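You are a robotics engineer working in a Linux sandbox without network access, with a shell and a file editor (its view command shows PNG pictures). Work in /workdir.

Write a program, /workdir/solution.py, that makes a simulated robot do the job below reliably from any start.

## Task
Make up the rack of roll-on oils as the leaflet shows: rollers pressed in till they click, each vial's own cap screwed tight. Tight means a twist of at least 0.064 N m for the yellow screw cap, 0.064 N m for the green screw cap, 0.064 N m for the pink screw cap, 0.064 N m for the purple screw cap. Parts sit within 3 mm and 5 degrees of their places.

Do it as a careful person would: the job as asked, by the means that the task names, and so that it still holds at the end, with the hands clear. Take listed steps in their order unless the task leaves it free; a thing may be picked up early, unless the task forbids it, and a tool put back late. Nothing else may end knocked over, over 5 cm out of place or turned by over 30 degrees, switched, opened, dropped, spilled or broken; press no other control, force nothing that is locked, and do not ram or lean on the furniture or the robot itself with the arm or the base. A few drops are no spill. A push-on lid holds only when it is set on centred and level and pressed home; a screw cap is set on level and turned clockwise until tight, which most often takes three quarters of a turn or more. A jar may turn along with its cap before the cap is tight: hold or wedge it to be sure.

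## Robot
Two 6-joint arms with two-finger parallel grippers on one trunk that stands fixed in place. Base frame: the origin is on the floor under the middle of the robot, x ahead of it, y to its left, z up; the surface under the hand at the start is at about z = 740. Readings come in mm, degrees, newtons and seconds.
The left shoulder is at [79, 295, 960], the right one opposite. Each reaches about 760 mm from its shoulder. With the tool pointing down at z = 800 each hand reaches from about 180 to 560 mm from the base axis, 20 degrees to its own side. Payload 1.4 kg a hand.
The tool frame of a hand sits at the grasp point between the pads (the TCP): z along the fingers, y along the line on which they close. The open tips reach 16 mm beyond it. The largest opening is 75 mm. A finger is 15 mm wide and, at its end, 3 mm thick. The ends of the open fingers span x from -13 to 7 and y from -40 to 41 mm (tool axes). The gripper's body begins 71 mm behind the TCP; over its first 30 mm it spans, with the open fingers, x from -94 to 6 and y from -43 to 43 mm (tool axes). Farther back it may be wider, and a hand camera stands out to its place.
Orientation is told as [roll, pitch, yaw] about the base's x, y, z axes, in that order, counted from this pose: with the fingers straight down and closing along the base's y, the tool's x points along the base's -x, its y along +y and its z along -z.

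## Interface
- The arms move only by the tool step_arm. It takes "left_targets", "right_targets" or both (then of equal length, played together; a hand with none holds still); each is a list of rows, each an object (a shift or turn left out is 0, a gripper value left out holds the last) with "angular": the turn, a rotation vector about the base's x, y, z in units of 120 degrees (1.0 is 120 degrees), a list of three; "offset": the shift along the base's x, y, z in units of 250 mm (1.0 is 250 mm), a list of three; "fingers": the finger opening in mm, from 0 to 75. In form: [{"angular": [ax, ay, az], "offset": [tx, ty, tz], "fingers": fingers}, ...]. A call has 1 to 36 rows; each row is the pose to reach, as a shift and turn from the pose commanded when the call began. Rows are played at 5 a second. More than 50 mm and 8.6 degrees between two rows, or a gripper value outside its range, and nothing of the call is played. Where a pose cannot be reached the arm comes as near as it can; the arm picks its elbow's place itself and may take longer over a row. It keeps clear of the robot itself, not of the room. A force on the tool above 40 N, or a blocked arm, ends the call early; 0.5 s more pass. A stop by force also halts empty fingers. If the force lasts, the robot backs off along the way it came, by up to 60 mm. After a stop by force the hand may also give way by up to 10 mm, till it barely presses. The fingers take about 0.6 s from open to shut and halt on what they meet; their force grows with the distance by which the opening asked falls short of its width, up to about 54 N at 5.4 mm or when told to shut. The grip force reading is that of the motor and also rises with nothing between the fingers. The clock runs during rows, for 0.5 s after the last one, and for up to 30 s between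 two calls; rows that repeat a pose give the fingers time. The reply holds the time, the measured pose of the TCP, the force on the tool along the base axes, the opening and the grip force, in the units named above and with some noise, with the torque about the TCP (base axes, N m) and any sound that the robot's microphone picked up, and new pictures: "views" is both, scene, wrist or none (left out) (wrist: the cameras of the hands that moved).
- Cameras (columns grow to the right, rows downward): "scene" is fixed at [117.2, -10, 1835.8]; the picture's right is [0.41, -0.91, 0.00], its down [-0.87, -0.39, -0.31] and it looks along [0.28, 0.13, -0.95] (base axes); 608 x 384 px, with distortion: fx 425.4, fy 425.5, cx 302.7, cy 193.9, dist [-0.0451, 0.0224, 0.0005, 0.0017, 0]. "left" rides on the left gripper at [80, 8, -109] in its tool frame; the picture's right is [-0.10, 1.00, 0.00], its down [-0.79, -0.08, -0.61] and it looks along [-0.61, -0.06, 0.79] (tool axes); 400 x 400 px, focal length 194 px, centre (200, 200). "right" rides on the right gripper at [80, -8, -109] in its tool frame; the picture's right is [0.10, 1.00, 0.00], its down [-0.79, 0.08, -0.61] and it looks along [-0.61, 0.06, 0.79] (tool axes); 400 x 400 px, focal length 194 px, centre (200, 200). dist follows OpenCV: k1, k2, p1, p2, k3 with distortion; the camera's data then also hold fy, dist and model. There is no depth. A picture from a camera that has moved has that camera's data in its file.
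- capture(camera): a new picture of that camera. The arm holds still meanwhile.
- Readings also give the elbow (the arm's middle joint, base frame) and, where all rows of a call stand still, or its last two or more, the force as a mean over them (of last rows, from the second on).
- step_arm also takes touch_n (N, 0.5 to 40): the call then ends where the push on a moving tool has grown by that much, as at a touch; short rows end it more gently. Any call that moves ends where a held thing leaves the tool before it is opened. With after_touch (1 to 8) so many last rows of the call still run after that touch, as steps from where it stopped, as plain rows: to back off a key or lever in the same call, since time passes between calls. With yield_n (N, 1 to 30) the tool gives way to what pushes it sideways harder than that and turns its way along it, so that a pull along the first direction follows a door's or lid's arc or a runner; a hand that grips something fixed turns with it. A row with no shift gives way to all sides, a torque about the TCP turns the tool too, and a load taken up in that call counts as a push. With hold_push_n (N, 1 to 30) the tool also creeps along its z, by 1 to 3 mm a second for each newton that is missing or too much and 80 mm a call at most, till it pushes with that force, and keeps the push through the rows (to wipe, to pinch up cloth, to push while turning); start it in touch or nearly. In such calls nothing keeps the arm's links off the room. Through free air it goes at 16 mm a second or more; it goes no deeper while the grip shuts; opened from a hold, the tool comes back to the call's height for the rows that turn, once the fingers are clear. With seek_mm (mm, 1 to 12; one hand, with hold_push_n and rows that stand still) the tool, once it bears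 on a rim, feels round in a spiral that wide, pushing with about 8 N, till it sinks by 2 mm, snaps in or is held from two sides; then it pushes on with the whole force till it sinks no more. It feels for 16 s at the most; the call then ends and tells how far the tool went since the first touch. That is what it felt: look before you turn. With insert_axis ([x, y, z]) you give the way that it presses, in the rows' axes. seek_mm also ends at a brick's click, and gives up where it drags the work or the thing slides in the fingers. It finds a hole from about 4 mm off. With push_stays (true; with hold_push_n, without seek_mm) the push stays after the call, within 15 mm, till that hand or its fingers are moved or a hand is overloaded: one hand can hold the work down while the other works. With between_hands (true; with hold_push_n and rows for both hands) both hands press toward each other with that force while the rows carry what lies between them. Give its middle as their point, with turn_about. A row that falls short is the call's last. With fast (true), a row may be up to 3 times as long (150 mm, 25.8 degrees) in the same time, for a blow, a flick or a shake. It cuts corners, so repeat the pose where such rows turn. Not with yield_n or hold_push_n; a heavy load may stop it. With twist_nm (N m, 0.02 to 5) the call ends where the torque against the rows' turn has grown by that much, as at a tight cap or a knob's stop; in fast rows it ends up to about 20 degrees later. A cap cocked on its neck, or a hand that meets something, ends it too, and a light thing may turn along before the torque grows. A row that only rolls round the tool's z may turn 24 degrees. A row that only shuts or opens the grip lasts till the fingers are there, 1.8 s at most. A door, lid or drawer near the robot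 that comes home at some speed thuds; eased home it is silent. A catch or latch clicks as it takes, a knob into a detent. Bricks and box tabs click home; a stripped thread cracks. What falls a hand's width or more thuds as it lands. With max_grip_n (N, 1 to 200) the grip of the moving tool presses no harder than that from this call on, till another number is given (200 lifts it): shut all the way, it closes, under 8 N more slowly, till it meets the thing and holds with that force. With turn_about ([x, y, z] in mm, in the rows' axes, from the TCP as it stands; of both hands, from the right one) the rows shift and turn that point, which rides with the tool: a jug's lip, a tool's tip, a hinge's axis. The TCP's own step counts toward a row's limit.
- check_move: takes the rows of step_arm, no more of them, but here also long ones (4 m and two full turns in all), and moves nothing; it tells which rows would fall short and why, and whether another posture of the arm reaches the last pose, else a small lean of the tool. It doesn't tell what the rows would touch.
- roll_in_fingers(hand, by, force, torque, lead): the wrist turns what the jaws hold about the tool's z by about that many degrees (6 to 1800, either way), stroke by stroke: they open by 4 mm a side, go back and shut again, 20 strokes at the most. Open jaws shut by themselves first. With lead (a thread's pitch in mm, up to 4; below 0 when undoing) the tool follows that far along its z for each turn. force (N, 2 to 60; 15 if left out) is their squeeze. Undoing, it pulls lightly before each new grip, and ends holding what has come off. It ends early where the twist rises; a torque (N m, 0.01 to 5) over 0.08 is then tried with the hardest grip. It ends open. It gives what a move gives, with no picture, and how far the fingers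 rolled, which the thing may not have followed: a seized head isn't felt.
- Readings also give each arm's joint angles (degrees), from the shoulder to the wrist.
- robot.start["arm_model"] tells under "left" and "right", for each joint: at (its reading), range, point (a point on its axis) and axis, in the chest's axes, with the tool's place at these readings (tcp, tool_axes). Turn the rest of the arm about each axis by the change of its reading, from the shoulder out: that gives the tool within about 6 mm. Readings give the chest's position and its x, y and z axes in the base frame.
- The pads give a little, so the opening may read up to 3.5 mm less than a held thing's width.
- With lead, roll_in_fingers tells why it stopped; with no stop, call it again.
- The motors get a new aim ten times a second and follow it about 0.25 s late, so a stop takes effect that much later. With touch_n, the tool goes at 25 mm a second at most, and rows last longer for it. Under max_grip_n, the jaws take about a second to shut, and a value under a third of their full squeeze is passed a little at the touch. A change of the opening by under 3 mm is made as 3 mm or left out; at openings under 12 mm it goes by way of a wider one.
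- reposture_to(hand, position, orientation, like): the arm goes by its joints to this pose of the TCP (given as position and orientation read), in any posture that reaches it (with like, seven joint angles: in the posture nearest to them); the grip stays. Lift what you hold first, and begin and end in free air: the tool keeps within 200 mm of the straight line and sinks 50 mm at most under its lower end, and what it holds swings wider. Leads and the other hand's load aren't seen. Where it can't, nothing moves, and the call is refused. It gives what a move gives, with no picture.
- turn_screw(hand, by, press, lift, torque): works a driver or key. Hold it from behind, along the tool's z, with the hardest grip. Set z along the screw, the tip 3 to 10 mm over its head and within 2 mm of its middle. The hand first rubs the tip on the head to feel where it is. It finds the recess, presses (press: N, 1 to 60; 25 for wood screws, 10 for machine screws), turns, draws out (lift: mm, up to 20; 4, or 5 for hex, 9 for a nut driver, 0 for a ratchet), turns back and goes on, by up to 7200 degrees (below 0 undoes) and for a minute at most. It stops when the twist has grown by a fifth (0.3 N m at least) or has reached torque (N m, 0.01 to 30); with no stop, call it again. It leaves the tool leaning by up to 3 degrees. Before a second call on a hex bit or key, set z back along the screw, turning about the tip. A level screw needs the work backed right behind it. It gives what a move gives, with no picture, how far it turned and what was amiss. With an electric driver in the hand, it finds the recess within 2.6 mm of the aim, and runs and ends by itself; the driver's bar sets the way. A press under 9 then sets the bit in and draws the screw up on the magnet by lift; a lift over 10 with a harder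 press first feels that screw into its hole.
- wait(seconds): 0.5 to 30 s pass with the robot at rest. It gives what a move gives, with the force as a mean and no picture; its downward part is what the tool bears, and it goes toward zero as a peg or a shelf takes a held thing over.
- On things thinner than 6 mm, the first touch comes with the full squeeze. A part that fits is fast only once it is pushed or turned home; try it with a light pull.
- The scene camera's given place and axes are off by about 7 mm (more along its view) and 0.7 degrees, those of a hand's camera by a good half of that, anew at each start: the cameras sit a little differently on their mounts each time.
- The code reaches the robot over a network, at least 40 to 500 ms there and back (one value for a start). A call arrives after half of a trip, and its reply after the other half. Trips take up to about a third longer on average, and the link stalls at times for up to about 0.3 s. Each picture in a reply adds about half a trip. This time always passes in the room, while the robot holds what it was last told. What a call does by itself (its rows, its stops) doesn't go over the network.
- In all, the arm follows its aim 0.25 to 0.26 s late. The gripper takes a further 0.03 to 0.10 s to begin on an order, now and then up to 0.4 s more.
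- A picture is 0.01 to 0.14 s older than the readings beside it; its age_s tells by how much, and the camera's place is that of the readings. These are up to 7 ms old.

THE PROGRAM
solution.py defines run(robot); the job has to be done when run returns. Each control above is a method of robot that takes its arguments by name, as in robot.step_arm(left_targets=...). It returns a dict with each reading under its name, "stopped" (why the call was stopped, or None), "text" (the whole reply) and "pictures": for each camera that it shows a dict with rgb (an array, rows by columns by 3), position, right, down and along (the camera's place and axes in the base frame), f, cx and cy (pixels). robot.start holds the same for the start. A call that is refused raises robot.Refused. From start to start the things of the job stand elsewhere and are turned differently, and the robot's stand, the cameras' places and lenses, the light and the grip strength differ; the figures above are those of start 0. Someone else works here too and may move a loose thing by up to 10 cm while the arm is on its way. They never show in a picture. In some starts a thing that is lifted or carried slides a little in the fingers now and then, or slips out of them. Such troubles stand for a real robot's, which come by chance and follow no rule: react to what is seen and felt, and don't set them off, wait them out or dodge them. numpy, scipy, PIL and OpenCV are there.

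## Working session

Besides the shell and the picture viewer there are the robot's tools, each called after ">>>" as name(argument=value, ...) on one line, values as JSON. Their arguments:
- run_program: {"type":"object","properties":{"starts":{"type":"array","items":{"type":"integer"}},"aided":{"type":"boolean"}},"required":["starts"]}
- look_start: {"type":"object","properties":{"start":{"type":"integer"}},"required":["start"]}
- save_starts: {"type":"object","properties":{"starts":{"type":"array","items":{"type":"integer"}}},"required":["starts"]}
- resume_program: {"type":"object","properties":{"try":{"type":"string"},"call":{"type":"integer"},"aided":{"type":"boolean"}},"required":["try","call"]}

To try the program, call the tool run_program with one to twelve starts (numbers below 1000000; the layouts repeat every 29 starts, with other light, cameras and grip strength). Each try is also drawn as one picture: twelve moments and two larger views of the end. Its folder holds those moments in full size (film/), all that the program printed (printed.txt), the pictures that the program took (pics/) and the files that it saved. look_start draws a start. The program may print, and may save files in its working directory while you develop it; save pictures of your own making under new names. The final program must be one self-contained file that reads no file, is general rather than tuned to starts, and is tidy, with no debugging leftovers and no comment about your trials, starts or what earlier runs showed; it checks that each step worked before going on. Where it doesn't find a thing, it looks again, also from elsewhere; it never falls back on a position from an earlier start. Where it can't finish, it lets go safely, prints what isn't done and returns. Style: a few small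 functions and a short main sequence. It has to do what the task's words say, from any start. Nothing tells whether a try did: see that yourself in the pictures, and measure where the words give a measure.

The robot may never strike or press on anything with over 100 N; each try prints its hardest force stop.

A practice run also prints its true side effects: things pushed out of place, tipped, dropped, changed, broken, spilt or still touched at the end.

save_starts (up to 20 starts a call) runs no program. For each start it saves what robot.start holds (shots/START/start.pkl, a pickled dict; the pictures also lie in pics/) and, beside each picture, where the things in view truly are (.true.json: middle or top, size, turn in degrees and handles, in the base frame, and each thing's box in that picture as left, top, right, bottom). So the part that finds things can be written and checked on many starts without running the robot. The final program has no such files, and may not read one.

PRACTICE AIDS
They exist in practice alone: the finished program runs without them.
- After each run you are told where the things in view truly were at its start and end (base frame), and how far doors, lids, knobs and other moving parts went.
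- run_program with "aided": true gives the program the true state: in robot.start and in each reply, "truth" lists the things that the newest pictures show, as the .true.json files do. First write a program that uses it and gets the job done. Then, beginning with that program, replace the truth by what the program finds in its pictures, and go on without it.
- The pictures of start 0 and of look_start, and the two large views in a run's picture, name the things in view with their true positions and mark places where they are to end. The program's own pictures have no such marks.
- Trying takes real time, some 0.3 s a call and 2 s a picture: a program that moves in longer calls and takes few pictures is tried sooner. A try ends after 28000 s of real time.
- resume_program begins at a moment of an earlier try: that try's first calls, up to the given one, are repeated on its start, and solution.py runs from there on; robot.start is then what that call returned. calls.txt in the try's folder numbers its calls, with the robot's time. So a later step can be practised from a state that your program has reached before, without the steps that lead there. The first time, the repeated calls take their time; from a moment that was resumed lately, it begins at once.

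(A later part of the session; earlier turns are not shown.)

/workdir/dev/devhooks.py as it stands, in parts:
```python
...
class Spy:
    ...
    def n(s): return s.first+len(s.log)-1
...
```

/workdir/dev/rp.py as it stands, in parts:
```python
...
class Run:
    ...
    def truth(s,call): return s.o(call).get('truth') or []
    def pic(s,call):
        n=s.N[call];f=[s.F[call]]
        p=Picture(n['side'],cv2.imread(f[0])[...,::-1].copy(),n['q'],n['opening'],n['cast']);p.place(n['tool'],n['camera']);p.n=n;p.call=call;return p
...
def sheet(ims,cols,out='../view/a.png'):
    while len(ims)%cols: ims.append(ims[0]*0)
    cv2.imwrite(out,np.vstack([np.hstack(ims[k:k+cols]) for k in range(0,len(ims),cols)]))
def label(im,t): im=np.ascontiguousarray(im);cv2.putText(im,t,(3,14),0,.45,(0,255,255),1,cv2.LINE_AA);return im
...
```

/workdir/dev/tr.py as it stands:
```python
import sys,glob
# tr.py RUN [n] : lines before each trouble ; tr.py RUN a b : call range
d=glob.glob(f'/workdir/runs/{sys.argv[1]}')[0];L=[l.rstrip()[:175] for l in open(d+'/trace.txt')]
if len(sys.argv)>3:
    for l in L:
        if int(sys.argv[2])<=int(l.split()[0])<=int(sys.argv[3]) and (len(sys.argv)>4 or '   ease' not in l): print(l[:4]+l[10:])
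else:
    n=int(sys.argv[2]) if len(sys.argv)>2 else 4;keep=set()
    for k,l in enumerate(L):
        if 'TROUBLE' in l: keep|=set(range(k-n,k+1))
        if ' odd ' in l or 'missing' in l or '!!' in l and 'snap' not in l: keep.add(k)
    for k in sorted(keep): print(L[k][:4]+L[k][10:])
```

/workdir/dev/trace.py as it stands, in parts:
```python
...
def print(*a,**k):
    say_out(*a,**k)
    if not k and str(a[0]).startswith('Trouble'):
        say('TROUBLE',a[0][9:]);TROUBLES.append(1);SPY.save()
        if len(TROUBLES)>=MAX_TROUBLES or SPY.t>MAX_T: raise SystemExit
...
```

>>> run_program(starts=[35,32,56,31,34,36,57,53,51,87,64,90], aided=true)

```text
start 35: the program ran to its end; ended at 1707 s after 643 calls; force stops 0; side effects: none; picture: runs/032_start35/film.png
truly, at the start (base frame, mm): bamboo base middle [395.0, 86.0, 763.0], turned 104.0 degrees; hole plate middle [545.0, -10.0, 756.0], turned -90.0 degrees; yellow oil vial middle [510.0, 157.0, 786.0], turned -78.0 degrees; green oil vial middle [476.0, 245.0, 786.0], turned 12.0 degrees; pink oil vial middle [562.0, 219.0, 786.0], turned 92.0 degrees; purple oil vial middle [427.0, 362.0, 754.0], turned 2.0 degrees; roller insert middle [599.0, -128.0, 760.0], turned 159.0 degrees; yellow screw cap middle [502.0, -329.0, 763.0], turned 45.0 degrees; roller insert middle [602.0, 81.0, 760.0], turned -103.0 degrees; green screw cap middle [552.0, -389.0, 753.0], turned 0.0 degrees; roller insert middle [475.0, -262.0, 760.0], turned 89.0 degrees; pink screw cap middle [651.0, -292.0, 753.0], turned -92.0 degrees; roller insert middle [400.0, -201.0, 760.0], turned 156.0 degrees; purple screw cap middle [288.0, -303.0, 754.0], turned 95.0 degrees; oil board middle [505.0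, -20.0, 744.0], turned -90.0 degrees; roller block middle [560.0, -248.0, 755.0], turned -90.0 degrees
truly, at the end (base frame, mm): bamboo base middle [420.0, 85.0, 763.0], turned 94.0 degrees; hole plate middle [419.0, 86.0, 778.0], turned -86.0 degrees; yellow oil vial middle [424.0, 3.0, 792.0], turned 53.0 degrees; green oil vial middle [420.0, 59.0, 792.0], turned 143.0 degrees; pink oil vial middle [417.0, 114.0, 792.0], turned -92.0 degrees; purple oil vial middle [413.0, 170.0, 792.0], turned 134.0 degrees; yellow screw cap middle [424.0, 3.0, 833.0], turned 70.0 degrees; green screw cap middle [420.0, 59.0, 833.0], turned 168.0 degrees; pink screw cap middle [417.0, 114.0, 833.0], turned 31.0 degrees; purple screw cap middle [413.0, 170.0, 833.0], turned 152.0 degrees
The rack is made up.
calls 643 t 1707 cpu 70 MB 312

start 32: the program ran to its end; ended at 1619 s after 611 calls; force stops 0; side effects: none; picture: runs/032_start32/film.png
truly, at the start (base frame, mm): bamboo base middle [441.0, 169.0, 763.0], turned 100.0 degrees; hole plate middle [545.0, 190.0, 756.0], turned -90.0 degrees; yellow oil vial middle [342.0, 391.0, 754.0], turned -89.0 degrees; green oil vial middle [456.0, 518.0, 786.0], turned 36.0 degrees; pink oil vial middle [604.0, 452.0, 786.0], turned -60.0 degrees; purple oil vial middle [339.0, 287.0, 754.0], turned 95.0 degrees; roller insert middle [668.0, -8.0, 748.0], turned 37.0 degrees; yellow screw cap middle [652.0, -159.0, 753.0], turned 76.0 degrees; roller insert middle [602.0, 203.0, 760.0], turned 161.0 degrees; green screw cap middle [490.0, 5.0, 763.0], turned -90.0 degrees; roller insert middle [488.0, -128.0, 760.0], turned -176.0 degrees; pink screw cap middle [413.0, 0.0, 763.0], turned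 -135.0 degrees; roller insert middle [634.0, -97.0, 751.0], turned 94.0 degrees; purple screw cap middle [380.0, -205.0, 754.0], turned 33.0 degrees; oil board middle [505.0, 180.0, 744.0], turned -90.0 degrees
truly, at the end (base frame, mm): bamboo base middle [442.0, 171.0, 763.0], turned 99.0 degrees; hole plate middle [441.0, 171.0, 778.0], turned -81.0 degrees; yellow oil vial middle [454.0, 89.0, 792.0], turned -38.0 degrees; green oil vial middle [445.0, 144.0, 792.0], turned -179.0 degrees; pink oil vial middle [436.0, 200.0, 792.0], turned 68.0 degrees; purple oil vial middle [426.0, 255.0, 792.0], turned 144.0 degrees; yellow screw cap middle [454.0, 89.0, 833.0], turned -150.0 degrees; green screw cap middle [445.0, 144.0, 833.0], turned -73.0 degrees; pink screw cap middle [436.0, 200.0, 833.0], turned -134.0 degrees; purple screw cap middle [426.0, 255.0, 833.0], turned 64.0 degrees
The rack is made up.
calls 611 t 1619 cpu 64 MB 274

start 56: the program ran to its end; ended at 1824 s after 869 calls; force stops 0; side effects: none; picture: runs/032_start56/film.png
truly, at the start (base frame, mm): bamboo base middle [495.0, 30.0, 763.0], turned -90.0 degrees; hole plate middle [595.0, 40.0, 756.0], turned -90.0 degrees; yellow oil vial middle [515.0, 280.0, 786.0], turned 75.0 degrees; green oil vial middle [465.0, 265.0, 786.0], turned 125.0 degrees; pink oil vial middle [597.0, 351.0, 786.0], turned -167.0 degrees; purple oil vial middle [460.0, 188.0, 786.0], turned 46.0 degrees; roller insert middle [698.0, -39.0, 751.0], turned 179.0 degrees; yellow screw cap middle [538.0, -167.0, 763.0], turned 99.0 degrees; roller insert middle [655.0, 51.0, 760.0], turned -175.0 degrees; green screw cap middle [475.0, -132.0, 763.0], turned 64.0 degrees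; roller insert middle [424.0, -120.0, 748.0], turned -179.0 degrees; pink screw cap middle [661.0, -308.0, 763.0], turned -89.0 degrees; roller insert middle [507.0, -350.0, 748.0], turned -70.0 degrees; purple screw cap middle [444.0, -263.0, 763.0], turned 60.0 degrees; roller block middle [610.0, -198.0, 755.0], turned -90.0 degrees; oil board middle [555.0, 30.0, 744.0], turned -90.0 degrees
truly, at the end (base frame, mm): bamboo base middle [498.0, 33.0, 763.0], turned -91.0 degrees; hole plate middle [499.0, 34.0, 778.0], turned -91.0 degrees; yellow oil vial middle [500.0, 118.0, 792.0], turned -129.0 degrees; green oil vial middle [498.0, 62.0, 792.0], turned -147.0 degrees; pink oil vial middle [498.0, 5.0, 792.0], turned -76.0 degrees; purple oil vial middle [499.0, -49.0, 792.0], turned 153.0 degrees; roller insert middle [499.0, -49.0, 832.0], turned -29.0 degrees; yellow screw cap middle [500.0, 118.0, 833.0], turned 157.0 degrees; green screw cap middle [498.0, 62.0, 833.0], turned 47.0 degrees; pink screw cap middle [498.0, 5.0, 833.0], turned -67.0 degrees; purple screw cap middle [499.0, -49.0, 833.0], turned 47.0 degrees
Trouble: the fingers met something on their way to the roller.
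Trouble: the fingers met something on their way to the roller.
Trouble: the fingers met something on their way to the roller.
Trouble: the fingers met something on their way to the roller.
The rack is made up.
calls 869 t 1824 cpu 99 MB 395

start 31: the program ran to its end; ended at 1336 s after 603 calls; force stops 0; side effects: none; picture: runs/032_start31/film.png
truly, at the start (base frame, mm): bamboo base middle [445.0, 80.0, 763.0], turned -90.0 degrees; hole plate middle [545.0, 90.0, 756.0], turned -90.0 degrees; yellow oil vial middle [457.0, 285.0, 786.0], turned -123.0 degrees; green oil vial middle [397.0, 307.0, 786.0], turned -122.0 degrees; pink oil vial middle [619.0, 328.0, 786.0], turned -16.0 degrees; purple oil vial middle [390.0, 359.0, 786.0], turned 102.0 degrees; roller insert middle [612.0, 43.0, 760.0], turned 67.0 degrees; yellow screw cap middle [460.0, -177.0, 763.0], turned 11.0 degrees; roller insert middle [648.0, -70.0, 751.0], turned -179.0 degrees; green screw cap middle [659.0, -231.0, 753.0], turned -86.0 degrees; roller insert middle [479.0, -119.0, 760.0], turned -173.0 degrees; pink screw cap middle [506.0, -231.0, 763.0], turned -34.0 degrees; roller insert middle [640.0, -146.0, 748.0], turned 75.0 degrees; purple screw cap middle [302.0, -128.0, 754.0], turned 56.0 degrees; oil board middle [505.0, 80.0, 744.0], turned -90.0 degrees; roller block middle [560.0, -148.0, 755.0], turned -90.0 degrees
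truly, at the end (base frame, mm): bamboo base middle [447.0, 83.0, 763.0], turned -91.0 degrees; hole plate middle [447.0, 83.0, 778.0], turned -91.0 degrees; yellow oil vial middle [447.0, 168.0, 792.0], turned 18.0 degrees; green oil vial middle [447.0, 112.0, 792.0], turned -2.0 degrees; pink oil vial middle [446.0, 56.0, 792.0], turned 125.0 degrees; purple oil vial middle [445.0, 0.0, 792.0], turned -150.0 degrees; yellow screw cap middle [447.0, 168.0, 833.0], turned 47.0 degrees; green screw cap middle [447.0, 112.0, 833.0], turned -27.0 degrees; pink screw cap middle [446.0, 56.0, 833.0], turned -21.0 degrees; purple screw cap middle [445.0, 0.0, 833.0], turned 52.0 degrees
The rack is made up.
calls 603 t 1336 cpu 60 MB 454

start 34: the program ran to its end; ended at 1082 s after 509 calls; force stops 0; side effects: none; picture: runs/032_start34/film.png
truly, at the start (base frame, mm): bamboo base middle [445.0, -20.0, 763.0], turned -90.0 degrees; hole plate middle [545.0, -10.0, 756.0], turned -90.0 degrees; yellow oil vial middle [479.0, 193.0, 786.0], turned -89.0 degrees; green oil vial middle [400.0, 194.0, 786.0], turned -77.0 degrees; pink oil vial middle [554.0, 255.0, 786.0], turned 4.0 degrees; purple oil vial middle [340.0, -32.0, 754.0], turned -90.0 degrees; roller insert middle [644.0, -145.0, 751.0], turned 65.0 degrees; yellow screw cap middle [465.0, -288.0, 763.0], turned 43.0 degrees; roller insert middle [610.0, -114.0, 760.0], turned 89.0 degrees; green screw cap middle [386.0, -196.0, 763.0], turned 113.0 degrees; roller insert middle [591.0, -313.0, 760.0], turned 56.0 degrees; pink screw cap middle [442.0, -195.0, 763.0], turned 38.0 degrees; roller insert middle [516.0, -199.0, 760.0], turned 78.0 degrees; purple screw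 cap middle [444.0, -342.0, 763.0], turned 60.0 degrees; roller block middle [560.0, -248.0, 755.0], turned -90.0 degrees; oil board middle [505.0, -20.0, 744.0], turned -90.0 degrees
truly, at the end (base frame, mm): bamboo base middle [448.0, -18.0, 763.0], turned -91.0 degrees; hole plate middle [447.0, -17.0, 778.0], turned -91.0 degrees; yellow oil vial middle [448.0, 66.0, 792.0], turned 80.0 degrees; green oil vial middle [448.0, 10.0, 792.0], turned 50.0 degrees; pink oil vial middle [447.0, -44.0, 792.0], turned 124.0 degrees; purple oil vial middle [445.0, -100.0, 792.0], turned -169.0 degrees; yellow screw cap middle [448.0, 66.0, 833.0], turned 92.0 degrees; green screw cap middle [448.0, 10.0, 833.0], turned 114.0 degrees; pink screw cap middle [447.0, -44.0, 833.0], turned 31.0 degrees; purple screw cap middle [445.0, -100.0, 833.0], turned 76.0 degrees
The rack is made up.
calls 509 t 1082 cpu 46 MB 273

start 36: the program ran to its end; ended at 1829 s after 754 calls; force stops 0; side effects: none; picture: runs/032_start36/film.png
truly, at the start (base frame, mm): bamboo base middle [499.0, 82.0, 763.0], turned -91.0 degrees; hole plate middle [599.0, 90.0, 756.0], turned -91.0 degrees; yellow oil vial middle [452.0, 378.0, 786.0], turned 143.0 degrees; green oil vial middle [451.0, 311.0, 786.0], turned 105.0 degrees; pink oil vial middle [678.0, 384.0, 786.0], turned -91.0 degrees; purple oil vial middle [446.0, 255.0, 786.0], turned -144.0 degrees; roller insert middle [664.0, 11.0, 760.0], turned 155.0 degrees; yellow screw cap middle [530.0, -148.0, 763.0], turned -26.0 degrees; roller insert middle [692.0, 125.0, 748.0], turned -48.0 degrees; green screw cap middle [668.0, -207.0, 763.0], turned 111.0 degrees; roller insert middle [545.0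, -92.0, 760.0], turned -108.0 degrees; pink screw cap middle [539.0, -239.0, 763.0], turned -57.0 degrees; roller insert middle [487.0, -69.0, 760.0], turned -127.0 degrees; purple screw cap middle [452.0, -208.0, 763.0], turned 58.0 degrees; oil board middle [559.0, 81.0, 744.0], turned -91.0 degrees
truly, at the end (base frame, mm): bamboo base middle [501.0, 82.0, 763.0], turned -92.0 degrees; hole plate middle [502.0, 82.0, 778.0], turned -92.0 degrees; yellow oil vial middle [503.0, 167.0, 792.0], turned -61.0 degrees; green oil vial middle [502.0, 111.0, 792.0], turned -115.0 degrees; pink oil vial middle [501.0, 55.0, 792.0], turned 4.0 degrees; purple oil vial middle [499.0, -2.0, 792.0], turned 35.0 degrees; yellow screw cap middle [503.0, 167.0, 833.0], turned 2.0 degrees; roller insert middle [499.0, -2.0, 832.0], turned 97.0 degrees; green screw cap middle [502.0, 111.0, 833.0], turned 151.0 degrees; pink screw cap middle [501.0, 55.0, 833.0], turned -65.0 degrees; purple screw cap middle [499.0, -2.0, 833.0], turned 127.0 degrees
Trouble: the purple vial has slid in the fingers.
Trouble: the fingers met something on their way to the roller.
The rack is made up.
calls 754 t 1829 cpu 78 MB 403

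start 57: the program ran to its end; ended at 872 s after 438 calls; force stops 0; side effects: none; picture: runs/032_start57/film.png
truly, at the start (base frame, mm): bamboo base middle [445.0, 30.0, 763.0], turned -90.0 degrees; hole plate middle [545.0, 40.0, 756.0], turned -90.0 degrees; yellow oil vial middle [525.0, 210.0, 786.0], turned -90.0 degrees; green oil vial middle [411.0, 339.0, 786.0], turned -59.0 degrees; pink oil vial middle [600.0, 328.0, 786.0], turned -46.0 degrees; purple oil vial middle [420.0, 206.0, 786.0], turned -40.0 degrees; roller insert middle [618.0, -87.0, 760.0], turned 93.0 degrees; yellow screw cap middle [606.0, -308.0, 763.0], turned -82.0 degrees; roller insert middle [646.0, -4.0, 751.0], turned -80.0 degrees; green screw cap middle [499.0, -285.0, 763.0], turned 17.0 degrees; roller insert middle [388.0, -128.0, 760.0], turned 17.0 degrees; pink screw cap middle [451.0, -155.0, 763.0], turned -93.0 degrees; roller insert middle [622.0, -235.0, 760.0], turned -133.0 degrees; purple screw cap middle [307.0, -231.0, 754.0], turned -36.0 degrees; oil board middle [505.0, 30.0, 744.0], turned -90.0 degrees; roller block middle [560.0, -198.0, 755.0], turned -90.0 degrees
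truly, at the end (base frame, mm): bamboo base middle [446.0, 31.0, 763.0], turned -90.0 degrees; hole plate middle [447.0, 31.0, 778.0], turned -90.0 degrees; yellow oil vial middle [446.0, 114.0, 792.0], turned -105.0 degrees; green oil vial middle [447.0, 59.0, 792.0], turned -98.0 degrees; pink oil vial middle [446.0, 4.0, 792.0], turned -99.0 degrees; purple oil vial middle [446.0, -52.0, 792.0], turned -69.0 degrees; roller insert middle [447.0, 59.0, 832.0], turned 113.0 degrees; yellow screw cap middle [606.0, -308.0, 763.0], turned -82.0 degrees; roller insert middle [446.0, 4.0, 832.0], turned 28.0 degrees; green screw cap middle [499.0, -285.0, 763.0], turned 17.0 degrees; roller insert middle [446.0, 114.0, 832.0], turned 47.0 degrees; pink screw cap middle [451.0, -155.0, 763.0], turned -92.0 degrees; roller insert middle [734.0, -215.0, 748.0], turned -87.0 degrees; purple screw cap middle [307.0, -231.0, 754.0], turned -36.0 degrees; roller block middle [560.0, -198.0, 755.0], turned -90.0 degrees; oil board middle [505.0, 30.0, 744.0], turned -90.0 degrees
Trouble: the fingers did not close on the roller.
Trouble: the fingers did not close on the roller.
Trouble: the fingers did not close on the roller.
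Trouble: the fingers did not close on the roller.
Trouble: the roller is no longer where it was.
calls 438 t 871 cpu 54 MB 398

start 53: the program ran to its end; ended at 1447 s after 665 calls; force stops 0; side effects: none; picture: runs/032_start53/film.png
truly, at the start (base frame, mm): bamboo base middle [495.0, 30.0, 763.0], turned -90.0 degrees; hole plate middle [631.0, 18.0, 756.0], turned -104.0 degrees; yellow oil vial middle [502.0, 343.0, 786.0], turned -55.0 degrees; green oil vial middle [522.0, 194.0, 786.0], turned 123.0 degrees; pink oil vial middle [716.0, 268.0, 772.0], turned -50.0 degrees; purple oil vial middle [438.0, 265.0, 786.0], turned -62.0 degrees; roller insert middle [647.0, -144.0, 760.0], turned 100.0 degrees; yellow screw cap middle [560.0, -189.0, 763.0], turned 120.0 degrees; roller insert middle [645.0, -186.0, 760.0], turned 60.0 degrees; green screw cap middle [661.0, -241.0, 763.0], turned -144.0 degrees; roller insert middle [525.0, -273.0, 760.0], turned 103.0 degrees; pink screw cap middle [564.0, -253.0, 763.0], turned 108.0 degrees; roller insert middle [556.0, -343.0, 748.0], turned -108.0 degrees; purple screw cap middle [395.0, -226.0, 754.0], turned -2.0 degrees; roller block middle [610.0, -198.0, 755.0], turned -90.0 degrees; oil board middle [555.0, 30.0, 744.0], turned -90.0 degrees
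truly, at the end (base frame, mm): bamboo base middle [497.0, 34.0, 763.0], turned -92.0 degrees; hole plate middle [497.0, 34.0, 778.0], turned -92.0 degrees; yellow oil vial middle [499.0, 118.0, 792.0], turned 69.0 degrees; green oil vial middle [498.0, 62.0, 792.0], turned -145.0 degrees; pink oil vial middle [497.0, 6.0, 792.0], turned 48.0 degrees; purple oil vial middle [494.0, -49.0, 792.0], turned -142.0 degrees; yellow screw cap middle [499.0, 118.0, 833.0], turned 159.0 degrees; green screw cap middle [498.0, 62.0, 833.0], turned -179.0 degrees; pink screw cap middle [497.0, 6.0, 833.0], turned -6.0 degrees; purple screw cap middle [494.0, -49.0, 833.0], turned 156.0 degrees
Trouble: the purple cap is no longer where it was.
The rack is made up.
calls 665 t 1447 cpu 68 MB 459

start 51: the program ran to its end; ended at 1262 s after 518 calls; force stops 0; side effects: none; picture: runs/032_start51/film.png
truly, at the start (base frame, mm): bamboo base middle [445.0, 180.0, 763.0], turned -90.0 degrees; hole plate middle [545.0, 190.0, 756.0], turned -90.0 degrees; yellow oil vial middle [477.0, 361.0, 786.0], turned 75.0 degrees; green oil vial middle [413.0, 333.0, 786.0], turned -21.0 degrees; pink oil vial middle [613.0, 453.0, 786.0], turned -141.0 degrees; purple oil vial middle [394.0, 401.0, 786.0], turned -53.0 degrees; roller insert middle [611.0, 187.0, 760.0], turned 1.0 degrees; yellow screw cap middle [498.0, -59.0, 763.0], turned -6.0 degrees; roller insert middle [648.0, 107.0, 751.0], turned -1.0 degrees; green screw cap middle [503.0, -154.0, 763.0], turned -9.0 degrees; roller insert middle [597.0, -52.0, 760.0], turned 51.0 degrees; pink screw cap middle [388.0, -5.0, 763.0], turned -5.0 degrees; roller insert middle [591.0, -126.0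, 760.0], turned -92.0 degrees; purple screw cap middle [327.0, -54.0, 754.0], turned -176.0 degrees; oil board middle [505.0, 180.0, 744.0], turned -90.0 degrees; roller block middle [560.0, -48.0, 755.0], turned -90.0 degrees
truly, at the end (base frame, mm): bamboo base middle [446.0, 182.0, 763.0], turned -91.0 degrees; hole plate middle [445.0, 182.0, 778.0], turned -91.0 degrees; yellow oil vial middle [446.0, 265.0, 792.0], turned -120.0 degrees; green oil vial middle [446.0, 211.0, 792.0], turned 109.0 degrees; pink oil vial middle [445.0, 155.0, 792.0], turned -16.0 degrees; purple oil vial middle [443.0, 99.0, 792.0], turned 59.0 degrees; yellow screw cap middle [446.0, 265.0, 833.0], turned 25.0 degrees; green screw cap middle [446.0, 211.0, 833.0], turned 40.0 degrees; pink screw cap middle [445.0, 155.0, 833.0], turned -7.0 degrees; purple screw cap middle [443.0, 99.0, 833.0], turned -177.0 degrees
The rack is made up.
calls 518 t 1262 cpu 43 MB 274

start 87: the program ran to its end; ended at 1702 s after 798 calls; force stops 0; side effects: none; picture: runs/032_start87/film.png
truly, at the start (base frame, mm): bamboo base middle [445.0, 180.0, 763.0], turned -90.0 degrees; hole plate middle [545.0, 190.0, 756.0], turned -90.0 degrees; yellow oil vial middle [449.0, 343.0, 786.0], turned 5.0 degrees; green oil vial middle [436.0, 510.0, 786.0], turned 180.0 degrees; pink oil vial middle [560.0, 422.0, 786.0], turned -50.0 degrees; purple oil vial middle [345.0, 548.0, 754.0], turned -92.0 degrees; roller insert middle [614.0, 27.0, 760.0], turned 141.0 degrees; yellow screw cap middle [652.0, -51.0, 753.0], turned -89.0 degrees; roller insert middle [621.0, 168.0, 760.0], turned -127.0 degrees; green screw cap middle [349.0, 7.0, 753.0], turned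 92.0 degrees; roller insert middle [614.0, -113.0, 760.0], turned -22.0 degrees; pink screw cap middle [506.0, -123.0, 763.0], turned 4.0 degrees; roller insert middle [656.0, -164.0, 748.0], turned 71.0 degrees; purple screw cap middle [319.0, -41.0, 754.0], turned 16.0 degrees; oil board middle [505.0, 180.0, 744.0], turned -90.0 degrees; roller block middle [560.0, -48.0, 755.0], turned -90.0 degrees
truly, at the end (base frame, mm): bamboo base middle [447.0, 181.0, 763.0], turned -91.0 degrees; hole plate middle [446.0, 181.0, 778.0], turned -91.0 degrees; green oil vial middle [447.0, 210.0, 792.0], turned -44.0 degrees; pink oil vial middle [446.0, 154.0, 792.0], turned 75.0 degrees; purple oil vial middle [444.0, 98.0, 792.0], turned -47.0 degrees; green screw cap middle [447.0, 210.0, 833.0], turned -7.0 degrees; pink screw cap middle [446.0, 154.0, 833.0], turned 31.0 degrees; purple screw cap middle [444.0, 98.0, 833.0], turned 22.0 degrees
Trouble: the plate is no longer where it was.
Trouble: the left arm was stopped: stopped in row 5 (left hand): the held thing left the tool; the commanded pose is now the measured one.
Trouble: the left arm was stopped: stopped in row 5 (left hand): the held thing left the tool; the commanded pose is now the measured one.
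The rack is made up.
calls 798 t 1702 cpu 100 MB 453

start 64: the program ran to its end; ended at 1421 s after 628 calls; force stops 0; side effects: none; picture: runs/032_start64/film.png
truly, at the start (base frame, mm): bamboo base middle [395.0, 86.0, 763.0], turned 104.0 degrees; hole plate middle [545.0, -10.0, 756.0], turned -90.0 degrees; yellow oil vial middle [510.0, 157.0, 786.0], turned -78.0 degrees; green oil vial middle [476.0, 245.0, 786.0], turned 12.0 degrees; pink oil vial middle [562.0, 219.0, 786.0], turned 92.0 degrees; purple oil vial middle [427.0, 362.0, 754.0], turned 2.0 degrees; roller insert middle [599.0, -128.0, 760.0], turned 159.0 degrees; yellow screw cap middle [502.0, -329.0, 763.0], turned 45.0 degrees; roller insert middle [602.0, 81.0, 760.0], turned -103.0 degrees; green screw cap middle [552.0, -389.0, 753.0], turned 0.0 degrees; roller insert middle [475.0, -262.0, 760.0], turned 89.0 degrees; pink screw cap middle [651.0, -292.0, 753.0], turned -92.0 degrees; roller insert middle [400.0, -201.0, 760.0], turned 156.0 degrees; purple screw cap middle [288.0, -303.0, 754.0], turned 95.0 degrees; oil board middle [505.0, -20.0, 744.0], turned -90.0 degrees; roller block middle [560.0, -248.0, 755.0], turned -90.0 degrees
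truly, at the end (base frame, mm): bamboo base middle [422.0, 86.0, 763.0], turned 93.0 degrees; hole plate middle [421.0, 86.0, 778.0], turned -87.0 degrees; green oil vial middle [422.0, 59.0, 792.0], turned -173.0 degrees; pink oil vial middle [419.0, 115.0, 792.0], turned -92.0 degrees; purple oil vial middle [416.0, 171.0, 792.0], turned 137.0 degrees; yellow screw cap middle [425.0, 3.0, 833.0], turned 81.0 degrees; green screw cap middle [422.0, 59.0, 833.0], turned 166.0 degrees; pink screw cap middle [419.0, 115.0, 833.0], turned 58.0 degrees; purple screw cap middle [416.0, 171.0, 833.0], turned 157.0 degrees
The rack is made up.
calls 628 t 1421 cpu 68 MB 313

start 90: the program ran to its end; ended at 1345 s after 610 calls; force stops 0; side effects: none; picture: runs/032_start90/film.png
truly, at the start (base frame, mm): bamboo base middle [441.0, 169.0, 763.0], turned 100.0 degrees; hole plate middle [545.0, 190.0, 756.0], turned -90.0 degrees; yellow oil vial middle [342.0, 391.0, 754.0], turned -89.0 degrees; green oil vial middle [456.0, 518.0, 786.0], turned 36.0 degrees; pink oil vial middle [604.0, 452.0, 786.0], turned -60.0 degrees; purple oil vial middle [339.0, 287.0, 754.0], turned 95.0 degrees; roller insert middle [668.0, -8.0, 748.0], turned 37.0 degrees; yellow screw cap middle [652.0, -159.0, 753.0], turned 76.0 degrees; roller insert middle [602.0, 203.0, 760.0], turned 161.0 degrees; green screw cap middle [490.0, 5.0, 763.0], turned -90.0 degrees; roller insert middle [488.0, -128.0, 760.0], turned -176.0 degrees; pink screw cap middle [413.0, 0.0, 763.0], turned -135.0 degrees; roller insert middle [634.0, -97.0, 751.0], turned 94.0 degrees; purple screw cap middle [380.0, -205.0, 754.0], turned 33.0 degrees; oil board middle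 [505.0, 180.0, 744.0], turned -90.0 degrees; roller block middle [560.0, -48.0, 755.0], turned -90.0 degrees
truly, at the end (base frame, mm): bamboo base middle [442.0, 170.0, 763.0], turned 99.0 degrees; hole plate middle [442.0, 171.0, 778.0], turned -81.0 degrees; yellow oil vial middle [455.0, 89.0, 792.0], turned -36.0 degrees; green oil vial middle [446.0, 144.0, 792.0], turned 178.0 degrees; pink oil vial middle [437.0, 199.0, 792.0], turned 68.0 degrees; purple oil vial middle [427.0, 254.0, 792.0], turned 144.0 degrees; yellow screw cap middle [455.0, 89.0, 833.0], turned -158.0 degrees; green screw cap middle [446.0, 144.0, 833.0], turned -74.0 degrees; pink screw cap middle [437.0, 199.0, 833.0], turned -135.0 degrees; purple screw cap middle [427.0, 254.0, 833.0], turned 64.0 degrees
The rack is made up.
calls 610 t 1345 cpu 63 MB 331
```

```bash
cd /workdir/dev; python3 audit.py 032; python3 tr.py 032_start57 195 440 x | grep -v "look base\|load \|press \|rack \|SURVEY" | cut -c1-130 | tail -62
```

```text
31 [(540, 4), (540, 4), (540, 4), (540, 4)] [832, 832, 832, 832]
32 [(540, 4), (541, 4), (541, 4), (541, 4)] [832, 832, 832, 832]
34 [(539, 4), (540, 4), (540, 4), (540, 4)] [832, 832, 832, 832]
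35 [(540, 4), (540, 4), (540, 4), (539, 4)] [832, 832, 832, 832]
36 [(541, 4), (540, 4), (540, 4), (540, 4)] [832, 832, 832, 832]
51 [(540, 4), (539, 4), (541, 4), (541, 4)] [832, 832, 832, 832]
53 [(539, 4), (541, 4), (539, 4), (540, 4)] [832, 832, 832, 832]
56 [(540, 4), (540, 4), (540, 4), (540, 4)] [832, 832, 832, 832]
57 [] []
64 [(540, 4), (540, 4), (539, 4), (540, 4)] [832, 832, 832, 832]
87 [(539, 4), (539, 4), (540, 4), (539, 4)] [832, 832, 832, 832]
90 [(541, 4), (540, 4), (539, 4), (541, 4)] [832, 832, 832, 832]
 255   locate roller [318.   1. 751.] T0 | true T0 err [-1.8 -0.   0. ] q 0.47
 257     ease [315.2   4.4 767.7] off [ 0.2  0.8 -0.4] [-0.  -0.   0.1]
 260   pick opening 15.5 true-est in tool [-0.6  0.4 -0.8] T0/0
 264   AIM ERROR roller [-0.5 -0.1] z 0.3 target [ 2.1 -0.4]
 265     ease [441.7  60.1 860.3] off [-0.5 -0.3  0.1] [0.  0.1 0.1]
 266     ease [441.7  60.1 848.3] off [ 1.9 -1.4  6.4] [-0.4 -0.7  0.1]
 268     ease [444.2  60.1 860.3] off [-0.8  0.4 -0.3] [ 0.1 -0.   0.1]
 269     ease [444.2  60.1 848.3] off [ 3.2 -1.4  7.9] [-0.5 -1.   0. ]
 271     ease [439.2  60.1 860.3] off [-0.3  0.2 -0.8] [0.1 0.2 0.1]
 272     ease [439.2  60.1 848.3] off [ 1.1 -0.2  1.5] [-0.2 -0.3  0. ]
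 274    !! snap None
 276   release roller [445.1  57.5 820.6]
 278 STEP fit_roller pink
 278 plan roller right lean 25 cost 0  -> goal
 281   locate roller [ 621. -238.  760.] T0 | true T0 err [-0.1 -0.9  0. ] q 0.67
 283   locate roller [ 622. -238.  760.] T0 | true T0 err [ 0.  -0.4  0. ] q 0.61
 285     ease [ 615.2 -238.7  775.8] off [ 0.6 -0.1  2.1] [ 0.1 -0.2 -0. ]
 286   pick opening 0.0
 286 TROUBLE the fingers did not close on the roller.
 323 plan roller left lean 50 cost 0  -> [ 320. -100.  740.] T0
 326   locate roller [646.  -6. 751.] T0 | true T0 err [-0.6  1.   0. ] q 0.50
 328   locate roller [646.  -6. 751.] T0 | true T0 err [-0.5  1.1  0. ] q 0.20
 330     ease [637.   -0.2 763. ] off [0.4 0.2 0.4] [-0.  0.  0.]
 333   pick opening 15.5 true-est in tool [-3.7 -1.6  0.4] T0/0
 335     ease [314.8 -91.  762.4] off [ 0.9 -0.4  0.3] [-0.3 -0.3  0.1]
 335   release roller [ 321.  -100.5  739.3]
 337 plan roller right lean 15 cost 0  -> goal
 340   locate roller [ 321. -102.  751.] T0 | true T0 err [-0.6 -1.5  0. ] q 0.57
 342   locate roller [ 321. -102.  751.] T0 | true T0 err [-0.6 -1.5  0. ] q 0.57
 344     ease [ 317.1 -105.1  767.7] off [-0.6 -0.5 -0.3] [-0.1 -0.2  0. ]
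 345   pick opening 0.0
 345 TROUBLE the fingers did not close on the roller.
 378   odd roller [ 738. -216.  749.] T135 | true T90 err [3.9 2.1 1.2]
 378   look round roller T 90
 385   locate roller [370. -92. 748.] T90 | true T90 err [-0.6 -0.5  0.4] q 0.33
 385 plan roller right lean 55 cost 0  -> [320. 200. 740.] T0
 388   locate roller [370. -92. 748.] T90 | true T90 err [-0.7 -0.4  0.4] q 0.07
 390   locate roller [370. -92. 748.] T90 | true T90 err [-0.2 -0.7  0.4] q 0.22
 392     ease [363.5 -83.  759.5] off [-0.6 -0.  -0.1] [0.1 0.1 0.2]
 395   pick opening 15.5 true-est in tool [-0.1 -0.6 -1.6] T88/90
 397     ease [314.  189.5 761.7] off [0.6 0.6 1.1] [ 0.1 -0.2 -0.1]
 397   release roller [320.7 200.6 740.1]
 399 plan roller left lean 15 cost 0  -> goal
 403   locate roller [321. 200. 751.] T0 | true T0 err [-2.  -0.1  0. ] q 0.66
 405   locate roller [320. 200. 751.] T0 | true T0 err [-2.2  0.1  0. ] q 0.54
 407     ease [316.5 201.8 767.7] off [-0.6  0.4  0.3] [0.  0.1 0. ]
 410   pick opening 15.5 true-est in tool [-2.6  0.2  0.4] T1/0
 414   AIM ERROR roller [ 1.4 -1.2] z -0.0 target [0.1 1. ]
 415     ease [441.8   4.3 861.2] off [ 0.   0.2 -1.1] [0.1 0.2 0.1]
 416     ease [441.8   4.3 849.2] off [ 2.4 -3.9  7.9] [-1.  -1.2 -0.1]
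 418     ease [444.3   4.3 861.2] off [ 0.4  0.3 -1.7] [-0.   0.1 -0.1]
 419     ease [444.3   4.3 849.2] off [ 4.1 -3.1  8.1] [-0.8 -1.2  0. ]
 421     ease [439.3   4.3 861.2] off [-1.3  0.4 -2.5] [0.2 0.4 0.1]
 422     ease [439.3   4.3 849.2] off [ 0.8 -1.   7.7] [-0.4 -0.4  0.1]
 424     ease [443.    6.5 861.2] off [-0.6  1.3 -2.7] [0.1 0.2 0.1]
 425     ease [443.    6.5 849.2] off [-0.5 -0.4  2. ] [ 0.1 -0.  -0.1]
 427    !! snap None
 429   release roller [445.4   3.2 821.3]
 431 STEP fit_roller purple
 431   look round roller T 135
 438   locate roller [ 738. -216.  749.] T135 | true T90 err [3.9 2.1 1.2] q -0.21
 438 TROUBLE the roller is no longer where it was.
```

```bash
cd /workdir/dev; python3 tr.py 032_start57 5 | cut -c1-120 | head -14; cat > t76.py <<'EOF'
from rp import *
R=Run('032_start57');last={}
for c in sorted(R.N):
    T=[(t['centre'],t['tilt']) for t in R.truth(c) if 'insert' in t['name'] and t['centre'][2]<790]
    new=[t for t in T if str(t) not in last]
    for t in new: last[str(t)]=1
    if new and 'load' in R.N[c] and R.N[c]['load']: continue
    if new: print(c,new)
print(R.N[438]['leaflet'][:2],[t for c in R.N for t in R.truth(c) if 'leaflet' in t['name']][:1])
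EOF
python3 t76.py; python3 rp.py - 032_start57 433 436 438 283
```

```text
 152 plan roller right lean 35 cost 0  -> [ 320. -100.  740.] T0
 155   locate roller [618. -89. 760.] T0 | true T0 err [-0.2  0.3  0. ] q 0.67
 157   locate roller [618. -89. 760.] T0 | true T0 err [0.1 0.4 0. ] q 0.50
 159     ease [610.7 -92.2 774.5] off [ 0.3 -0.6  2.4] [-0.1 -0.1 -0.1]
 160   pick opening 0.0
 160 TROUBLE the fingers did not close on the roller.
 197 plan roller right lean 35 cost 0  -> [ 320. -100.  740.] T0
 199   locate roller [619. -89. 760.] T0 | true T0 err [-0.5 -0.9  0. ] q 0.61
 201   locate roller [619. -89. 760.] T0 | true T0 err [-0.3 -0.5  0. ] q 0.49
 203     ease [611.3 -92.1 774.5] off [-0.4 -0.5  0.3] [-0.2  0.  -0. ]
 204   pick opening 0.0
 204 TROUBLE the fingers did not close on the roller.
 278 plan roller right lean 25 cost 0  -> goal
 281   locate roller [ 621. -238.  760.] T0 | true T0 err [-0.1 -0.9  0. ] q 0.67
10 [([618.0, -87.0, 760.0], 0), ([646.0, -4.0, 751.0], 0), ([388.0, -128.0, 760.0], 0), ([622.0, -235.0, 760.0], 0)]
170 [([619.0, -86.0, 760.0], 0)]
214 [([620.0, -84.0, 760.0], 0)]
253 [([319.0, 2.0, 751.0], 0)]
296 [([734.0, -215.0, 748.0], 90)]
340 [([321.0, -100.0, 751.0], 0)]
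355 [([370.0, -90.0, 748.0], 90)]
403 [([321.0, 201.0, 751.0], 0)]
[[  0.1   1.    0.  717. ]
 [ -1.    0.1   0.   73. ]] [{'name': 'oil leaflet', 'centre': [811.0, 86.0, 873.0], 'size': [420.0, 193.0, 265.0], 'yaw': -84.0, 'tilt': 0, 'foot_top_z': [740.0, 1005.0]}]Traceback (most recent call last):
  File "/workdir/dev/rp.py", line 28, in <module>
    p=R.pic(int(a));ims.append(label(p.rgb[...,::-1],f'{a} {p.cast.round(2)}'))
  File "/workdir/dev/rp.py", line 10, in pic
    n=s.N[call];f=[s.F[call]]
      ~~~^^^^^^
KeyError: 433
```

View /workdir/view/a.png

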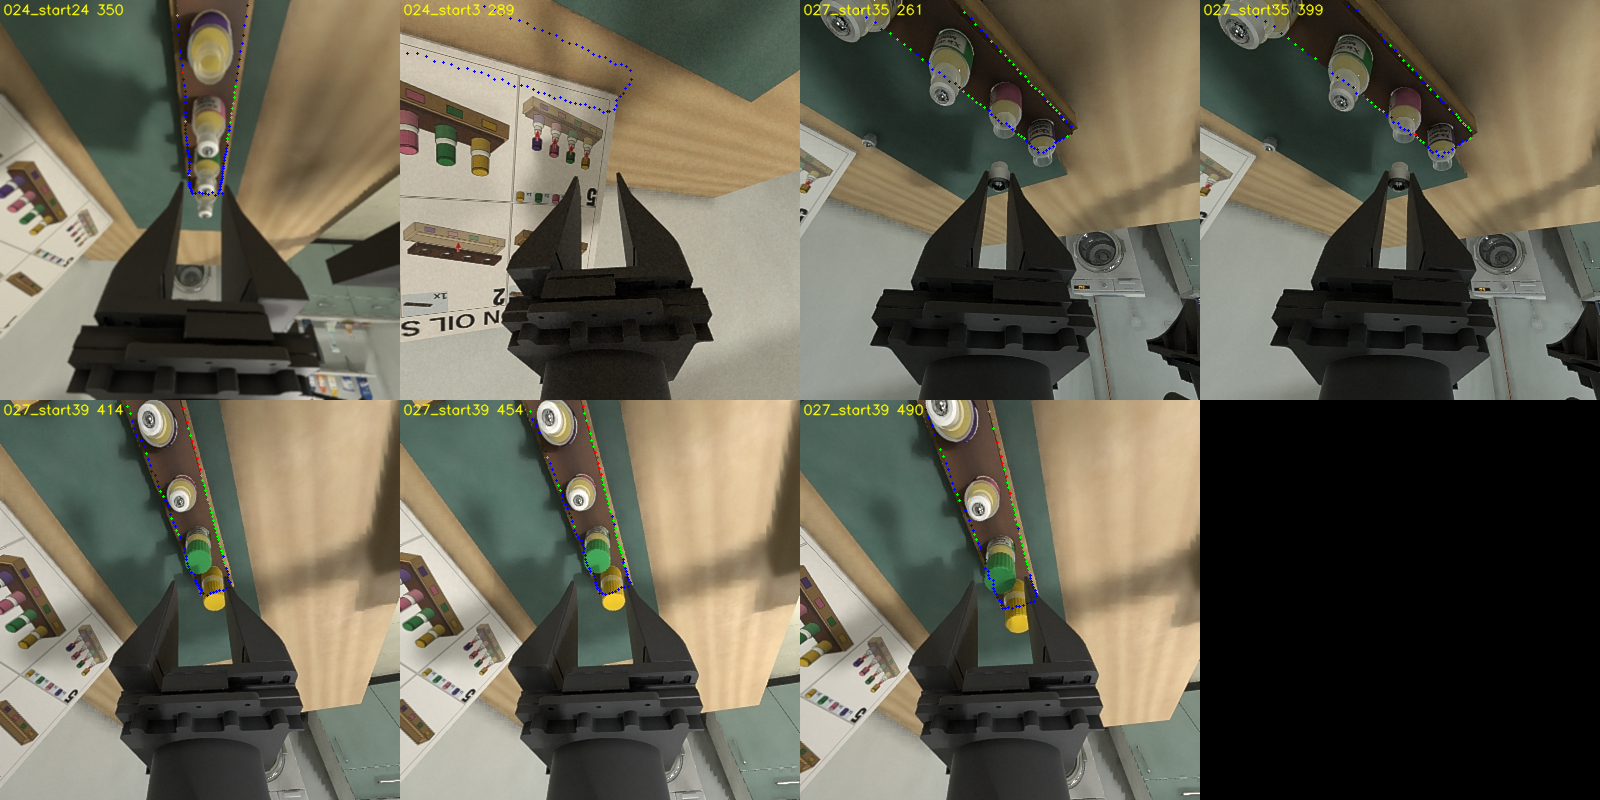

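```bash
cd /workdir/dev; python3 tr.py 032_start57 236 256 x| cut -c1-130; grep "pick opening" ../runs/032_start57/trace.txt | cut -c1-90; python3 rp.py - 032_start57 157 201 283 342 434 436 438 245
```

```text
 237 SURVEY {'base': [445.0, 29.0, 270.0], 'block': [560.0, -200.0, 90.0], 'board': [505.0, 28.0, -90.0]}
 237   rack ['vial roller!', 'vial', 'vial', 'vial']
 237 plan roller right lean 45 cost 0  -> [320.   0. 740.] T0
 239   locate roller [620. -88. 760.] T0 | true T0 err [-0.5 -1.   0. ] q 0.55
 241   locate roller [620. -87. 760.] T0 | true T0 err [-0.4 -0.7  0. ] q 0.23
 243     ease [612.  -93.2 772.9] off [-0.7 -0.6 -1. ] [ 0.   0.2 -0.1]
 246   load 15.2 true-est in tool [-1.  -0.3 -0.3] T1/0
 246   pick opening 15.2 true-est in tool [-1.  -0.3 -0.3] T1/0
 248     ease [313.2  -8.9 761.5] off [-1.  -0.5 -0.6] [-0.1  0.2 -0. ]
 248   release roller [318.9  -0.6 738.3]
 250 plan roller left lean 15 cost 0  -> goal
 253   locate roller [318.   1. 751.] T0 | true T0 err [-1.8 -0.   0. ] q 0.58
 255   locate roller [318.   1. 751.] T0 | true T0 err [-1.8 -0.   0. ] q 0.47
  47    88   pick opening 24.8 true-est in tool [0.6 0.  0.5] T1/1
  64   120   pick opening 28.0 true-est in tool [-1.   1.5  0.1] T1/0
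  83   153   pick opening 26.8 true-est in tool [-1.6  0.5  0.2] T1/1
 102   188   pick opening 28.0 true-est in tool [-1.1  1.2  0.6] T1/1
 121   222   pick opening 27.0 true-est in tool [-1.   0.7  0.7] T1/1
 140   255   pick opening 15.8 true-est in tool [-0.2 -0.3  0.2] T3/0
 160   300   pick opening 0.0
 204   378   pick opening 0.0
 246   453   pick opening 15.2 true-est in tool [-1.  -0.3 -0.3] T1/0
 260   486   pick opening 15.5 true-est in tool [-0.6  0.4 -0.8] T0/0
 286   543   pick opening 0.0
 333   629   pick opening 15.5 true-est in tool [-3.7 -1.6  0.4] T0/0
 345   663   pick opening 0.0
 395   768   pick opening 15.5 true-est in tool [-0.1 -0.6 -1.6] T88/90
 410   804   pick opening 15.5 true-est in tool [-2.6  0.2  0.4] T1/0Traceback (most recent call last):
  File "/workdir/dev/rp.py", line 28, in <module>
    p=R.pic(int(a));ims.append(label(p.rgb[...,::-1],f'{a} {p.cast.round(2)}'))
  File "/workdir/dev/rp.py", line 10, in pic
    n=s.N[call];f=[s.F[call]]
      ~~~^^^^^^
KeyError: 245
```

```bash
cd /workdir/dev; cat > t77.py <<'EOF'
from rp import *
np.set_printoptions(precision=1,suppress=True,linewidth=200)
R=Run('032_start57')
for c in (159,160,203,204,243,244,245,285,286,344,345):
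    o=R.o(c);print(c,o['time_s'],R.log[c]['args'],o['right_position'],o['right_orientation'],o['right_ft_force'],o['right_grip_width'],o['right_grip_force'],o.get('heard'))
ims=[]
for c in (157,201,283,342,246,434,436,438):
    p=R.pic(c);q=[x for x in p.n['parts'] if x[0]=='roller' and x[2] is not None and x[3] is None]
    ims.append(label(p.rgb[...,::-1],str(c)))
sheet(ims,4)
EOF
python3 t77.py
```

```text
159 297.7 {} [609.0, -89.7, 777.5] [0.3, -33.0, 22.1] [-0.8, -0.3, 0.0] 28.8 0.1 None
160 300.4 {'max_grip_n': 30} [612.5, -88.6, 781.4] [0.3, -34.0, 22.0] [2.2, 0.7, 2.7] 0.0 39.0 None
203 375.4 {} [610.4, -91.1, 775.0] [0.3, -33.0, 22.0] [-0.1, 0.6, 0.1] 28.8 0.1 None
204 378.3 {'max_grip_n': 30} [612.3, -89.5, 779.7] [0.6, -33.7, 22.0] [-0.9, -0.5, 1.0] 0.0 29.6 None
243 449.4 {} [611.5, -92.7, 769.6] [1.6, -43.2, 36.0] [1.4, -0.3, 0.1] 28.5 0.1 None
244 451.8 {'max_grip_n': 30} [611.0, -92.9, 769.2] [1.6, -43.0, 36.1] [-0.8, 0.4, -0.2] 15.2 27.0 None
245 453.4 {} [610.2, -93.6, 810.5] [1.7, -42.7, 36.0] [-1.2, -0.6, -0.5] 15.2 26.8 None
285 540.4 {} [615.5, -235.8, 778.0] [0.1, -23.2, 7.3] [-6.9, -0.4, 0.1] 29.0 0.0 None
286 543.1 {'max_grip_n': 30} [615.2, -235.7, 777.5] [0.0, -23.1, 7.3] [-0.1, 0.1, 0.2] 0.0 34.5 None
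344 659.8 {} [317.2, -106.1, 770.4] [0.3, -13.0, 37.3] [-0.1, -1.4, 1.2] 28.5 0.2 None
345 662.6 {'max_grip_n': 30} [316.7, -105.9, 771.8] [0.4, -12.9, 37.1] [-0.3, -0.3, 0.0] 0.0 42.7 NoneTraceback (most recent call last):
  File "/workdir/dev/t77.py", line 8, in <module>
    p=R.pic(c);q=[x for x in p.n['parts'] if x[0]=='roller' and x[2] is not None and x[3] is None]
                             ~~~^^^^^^^^^
KeyError: 'parts'
```

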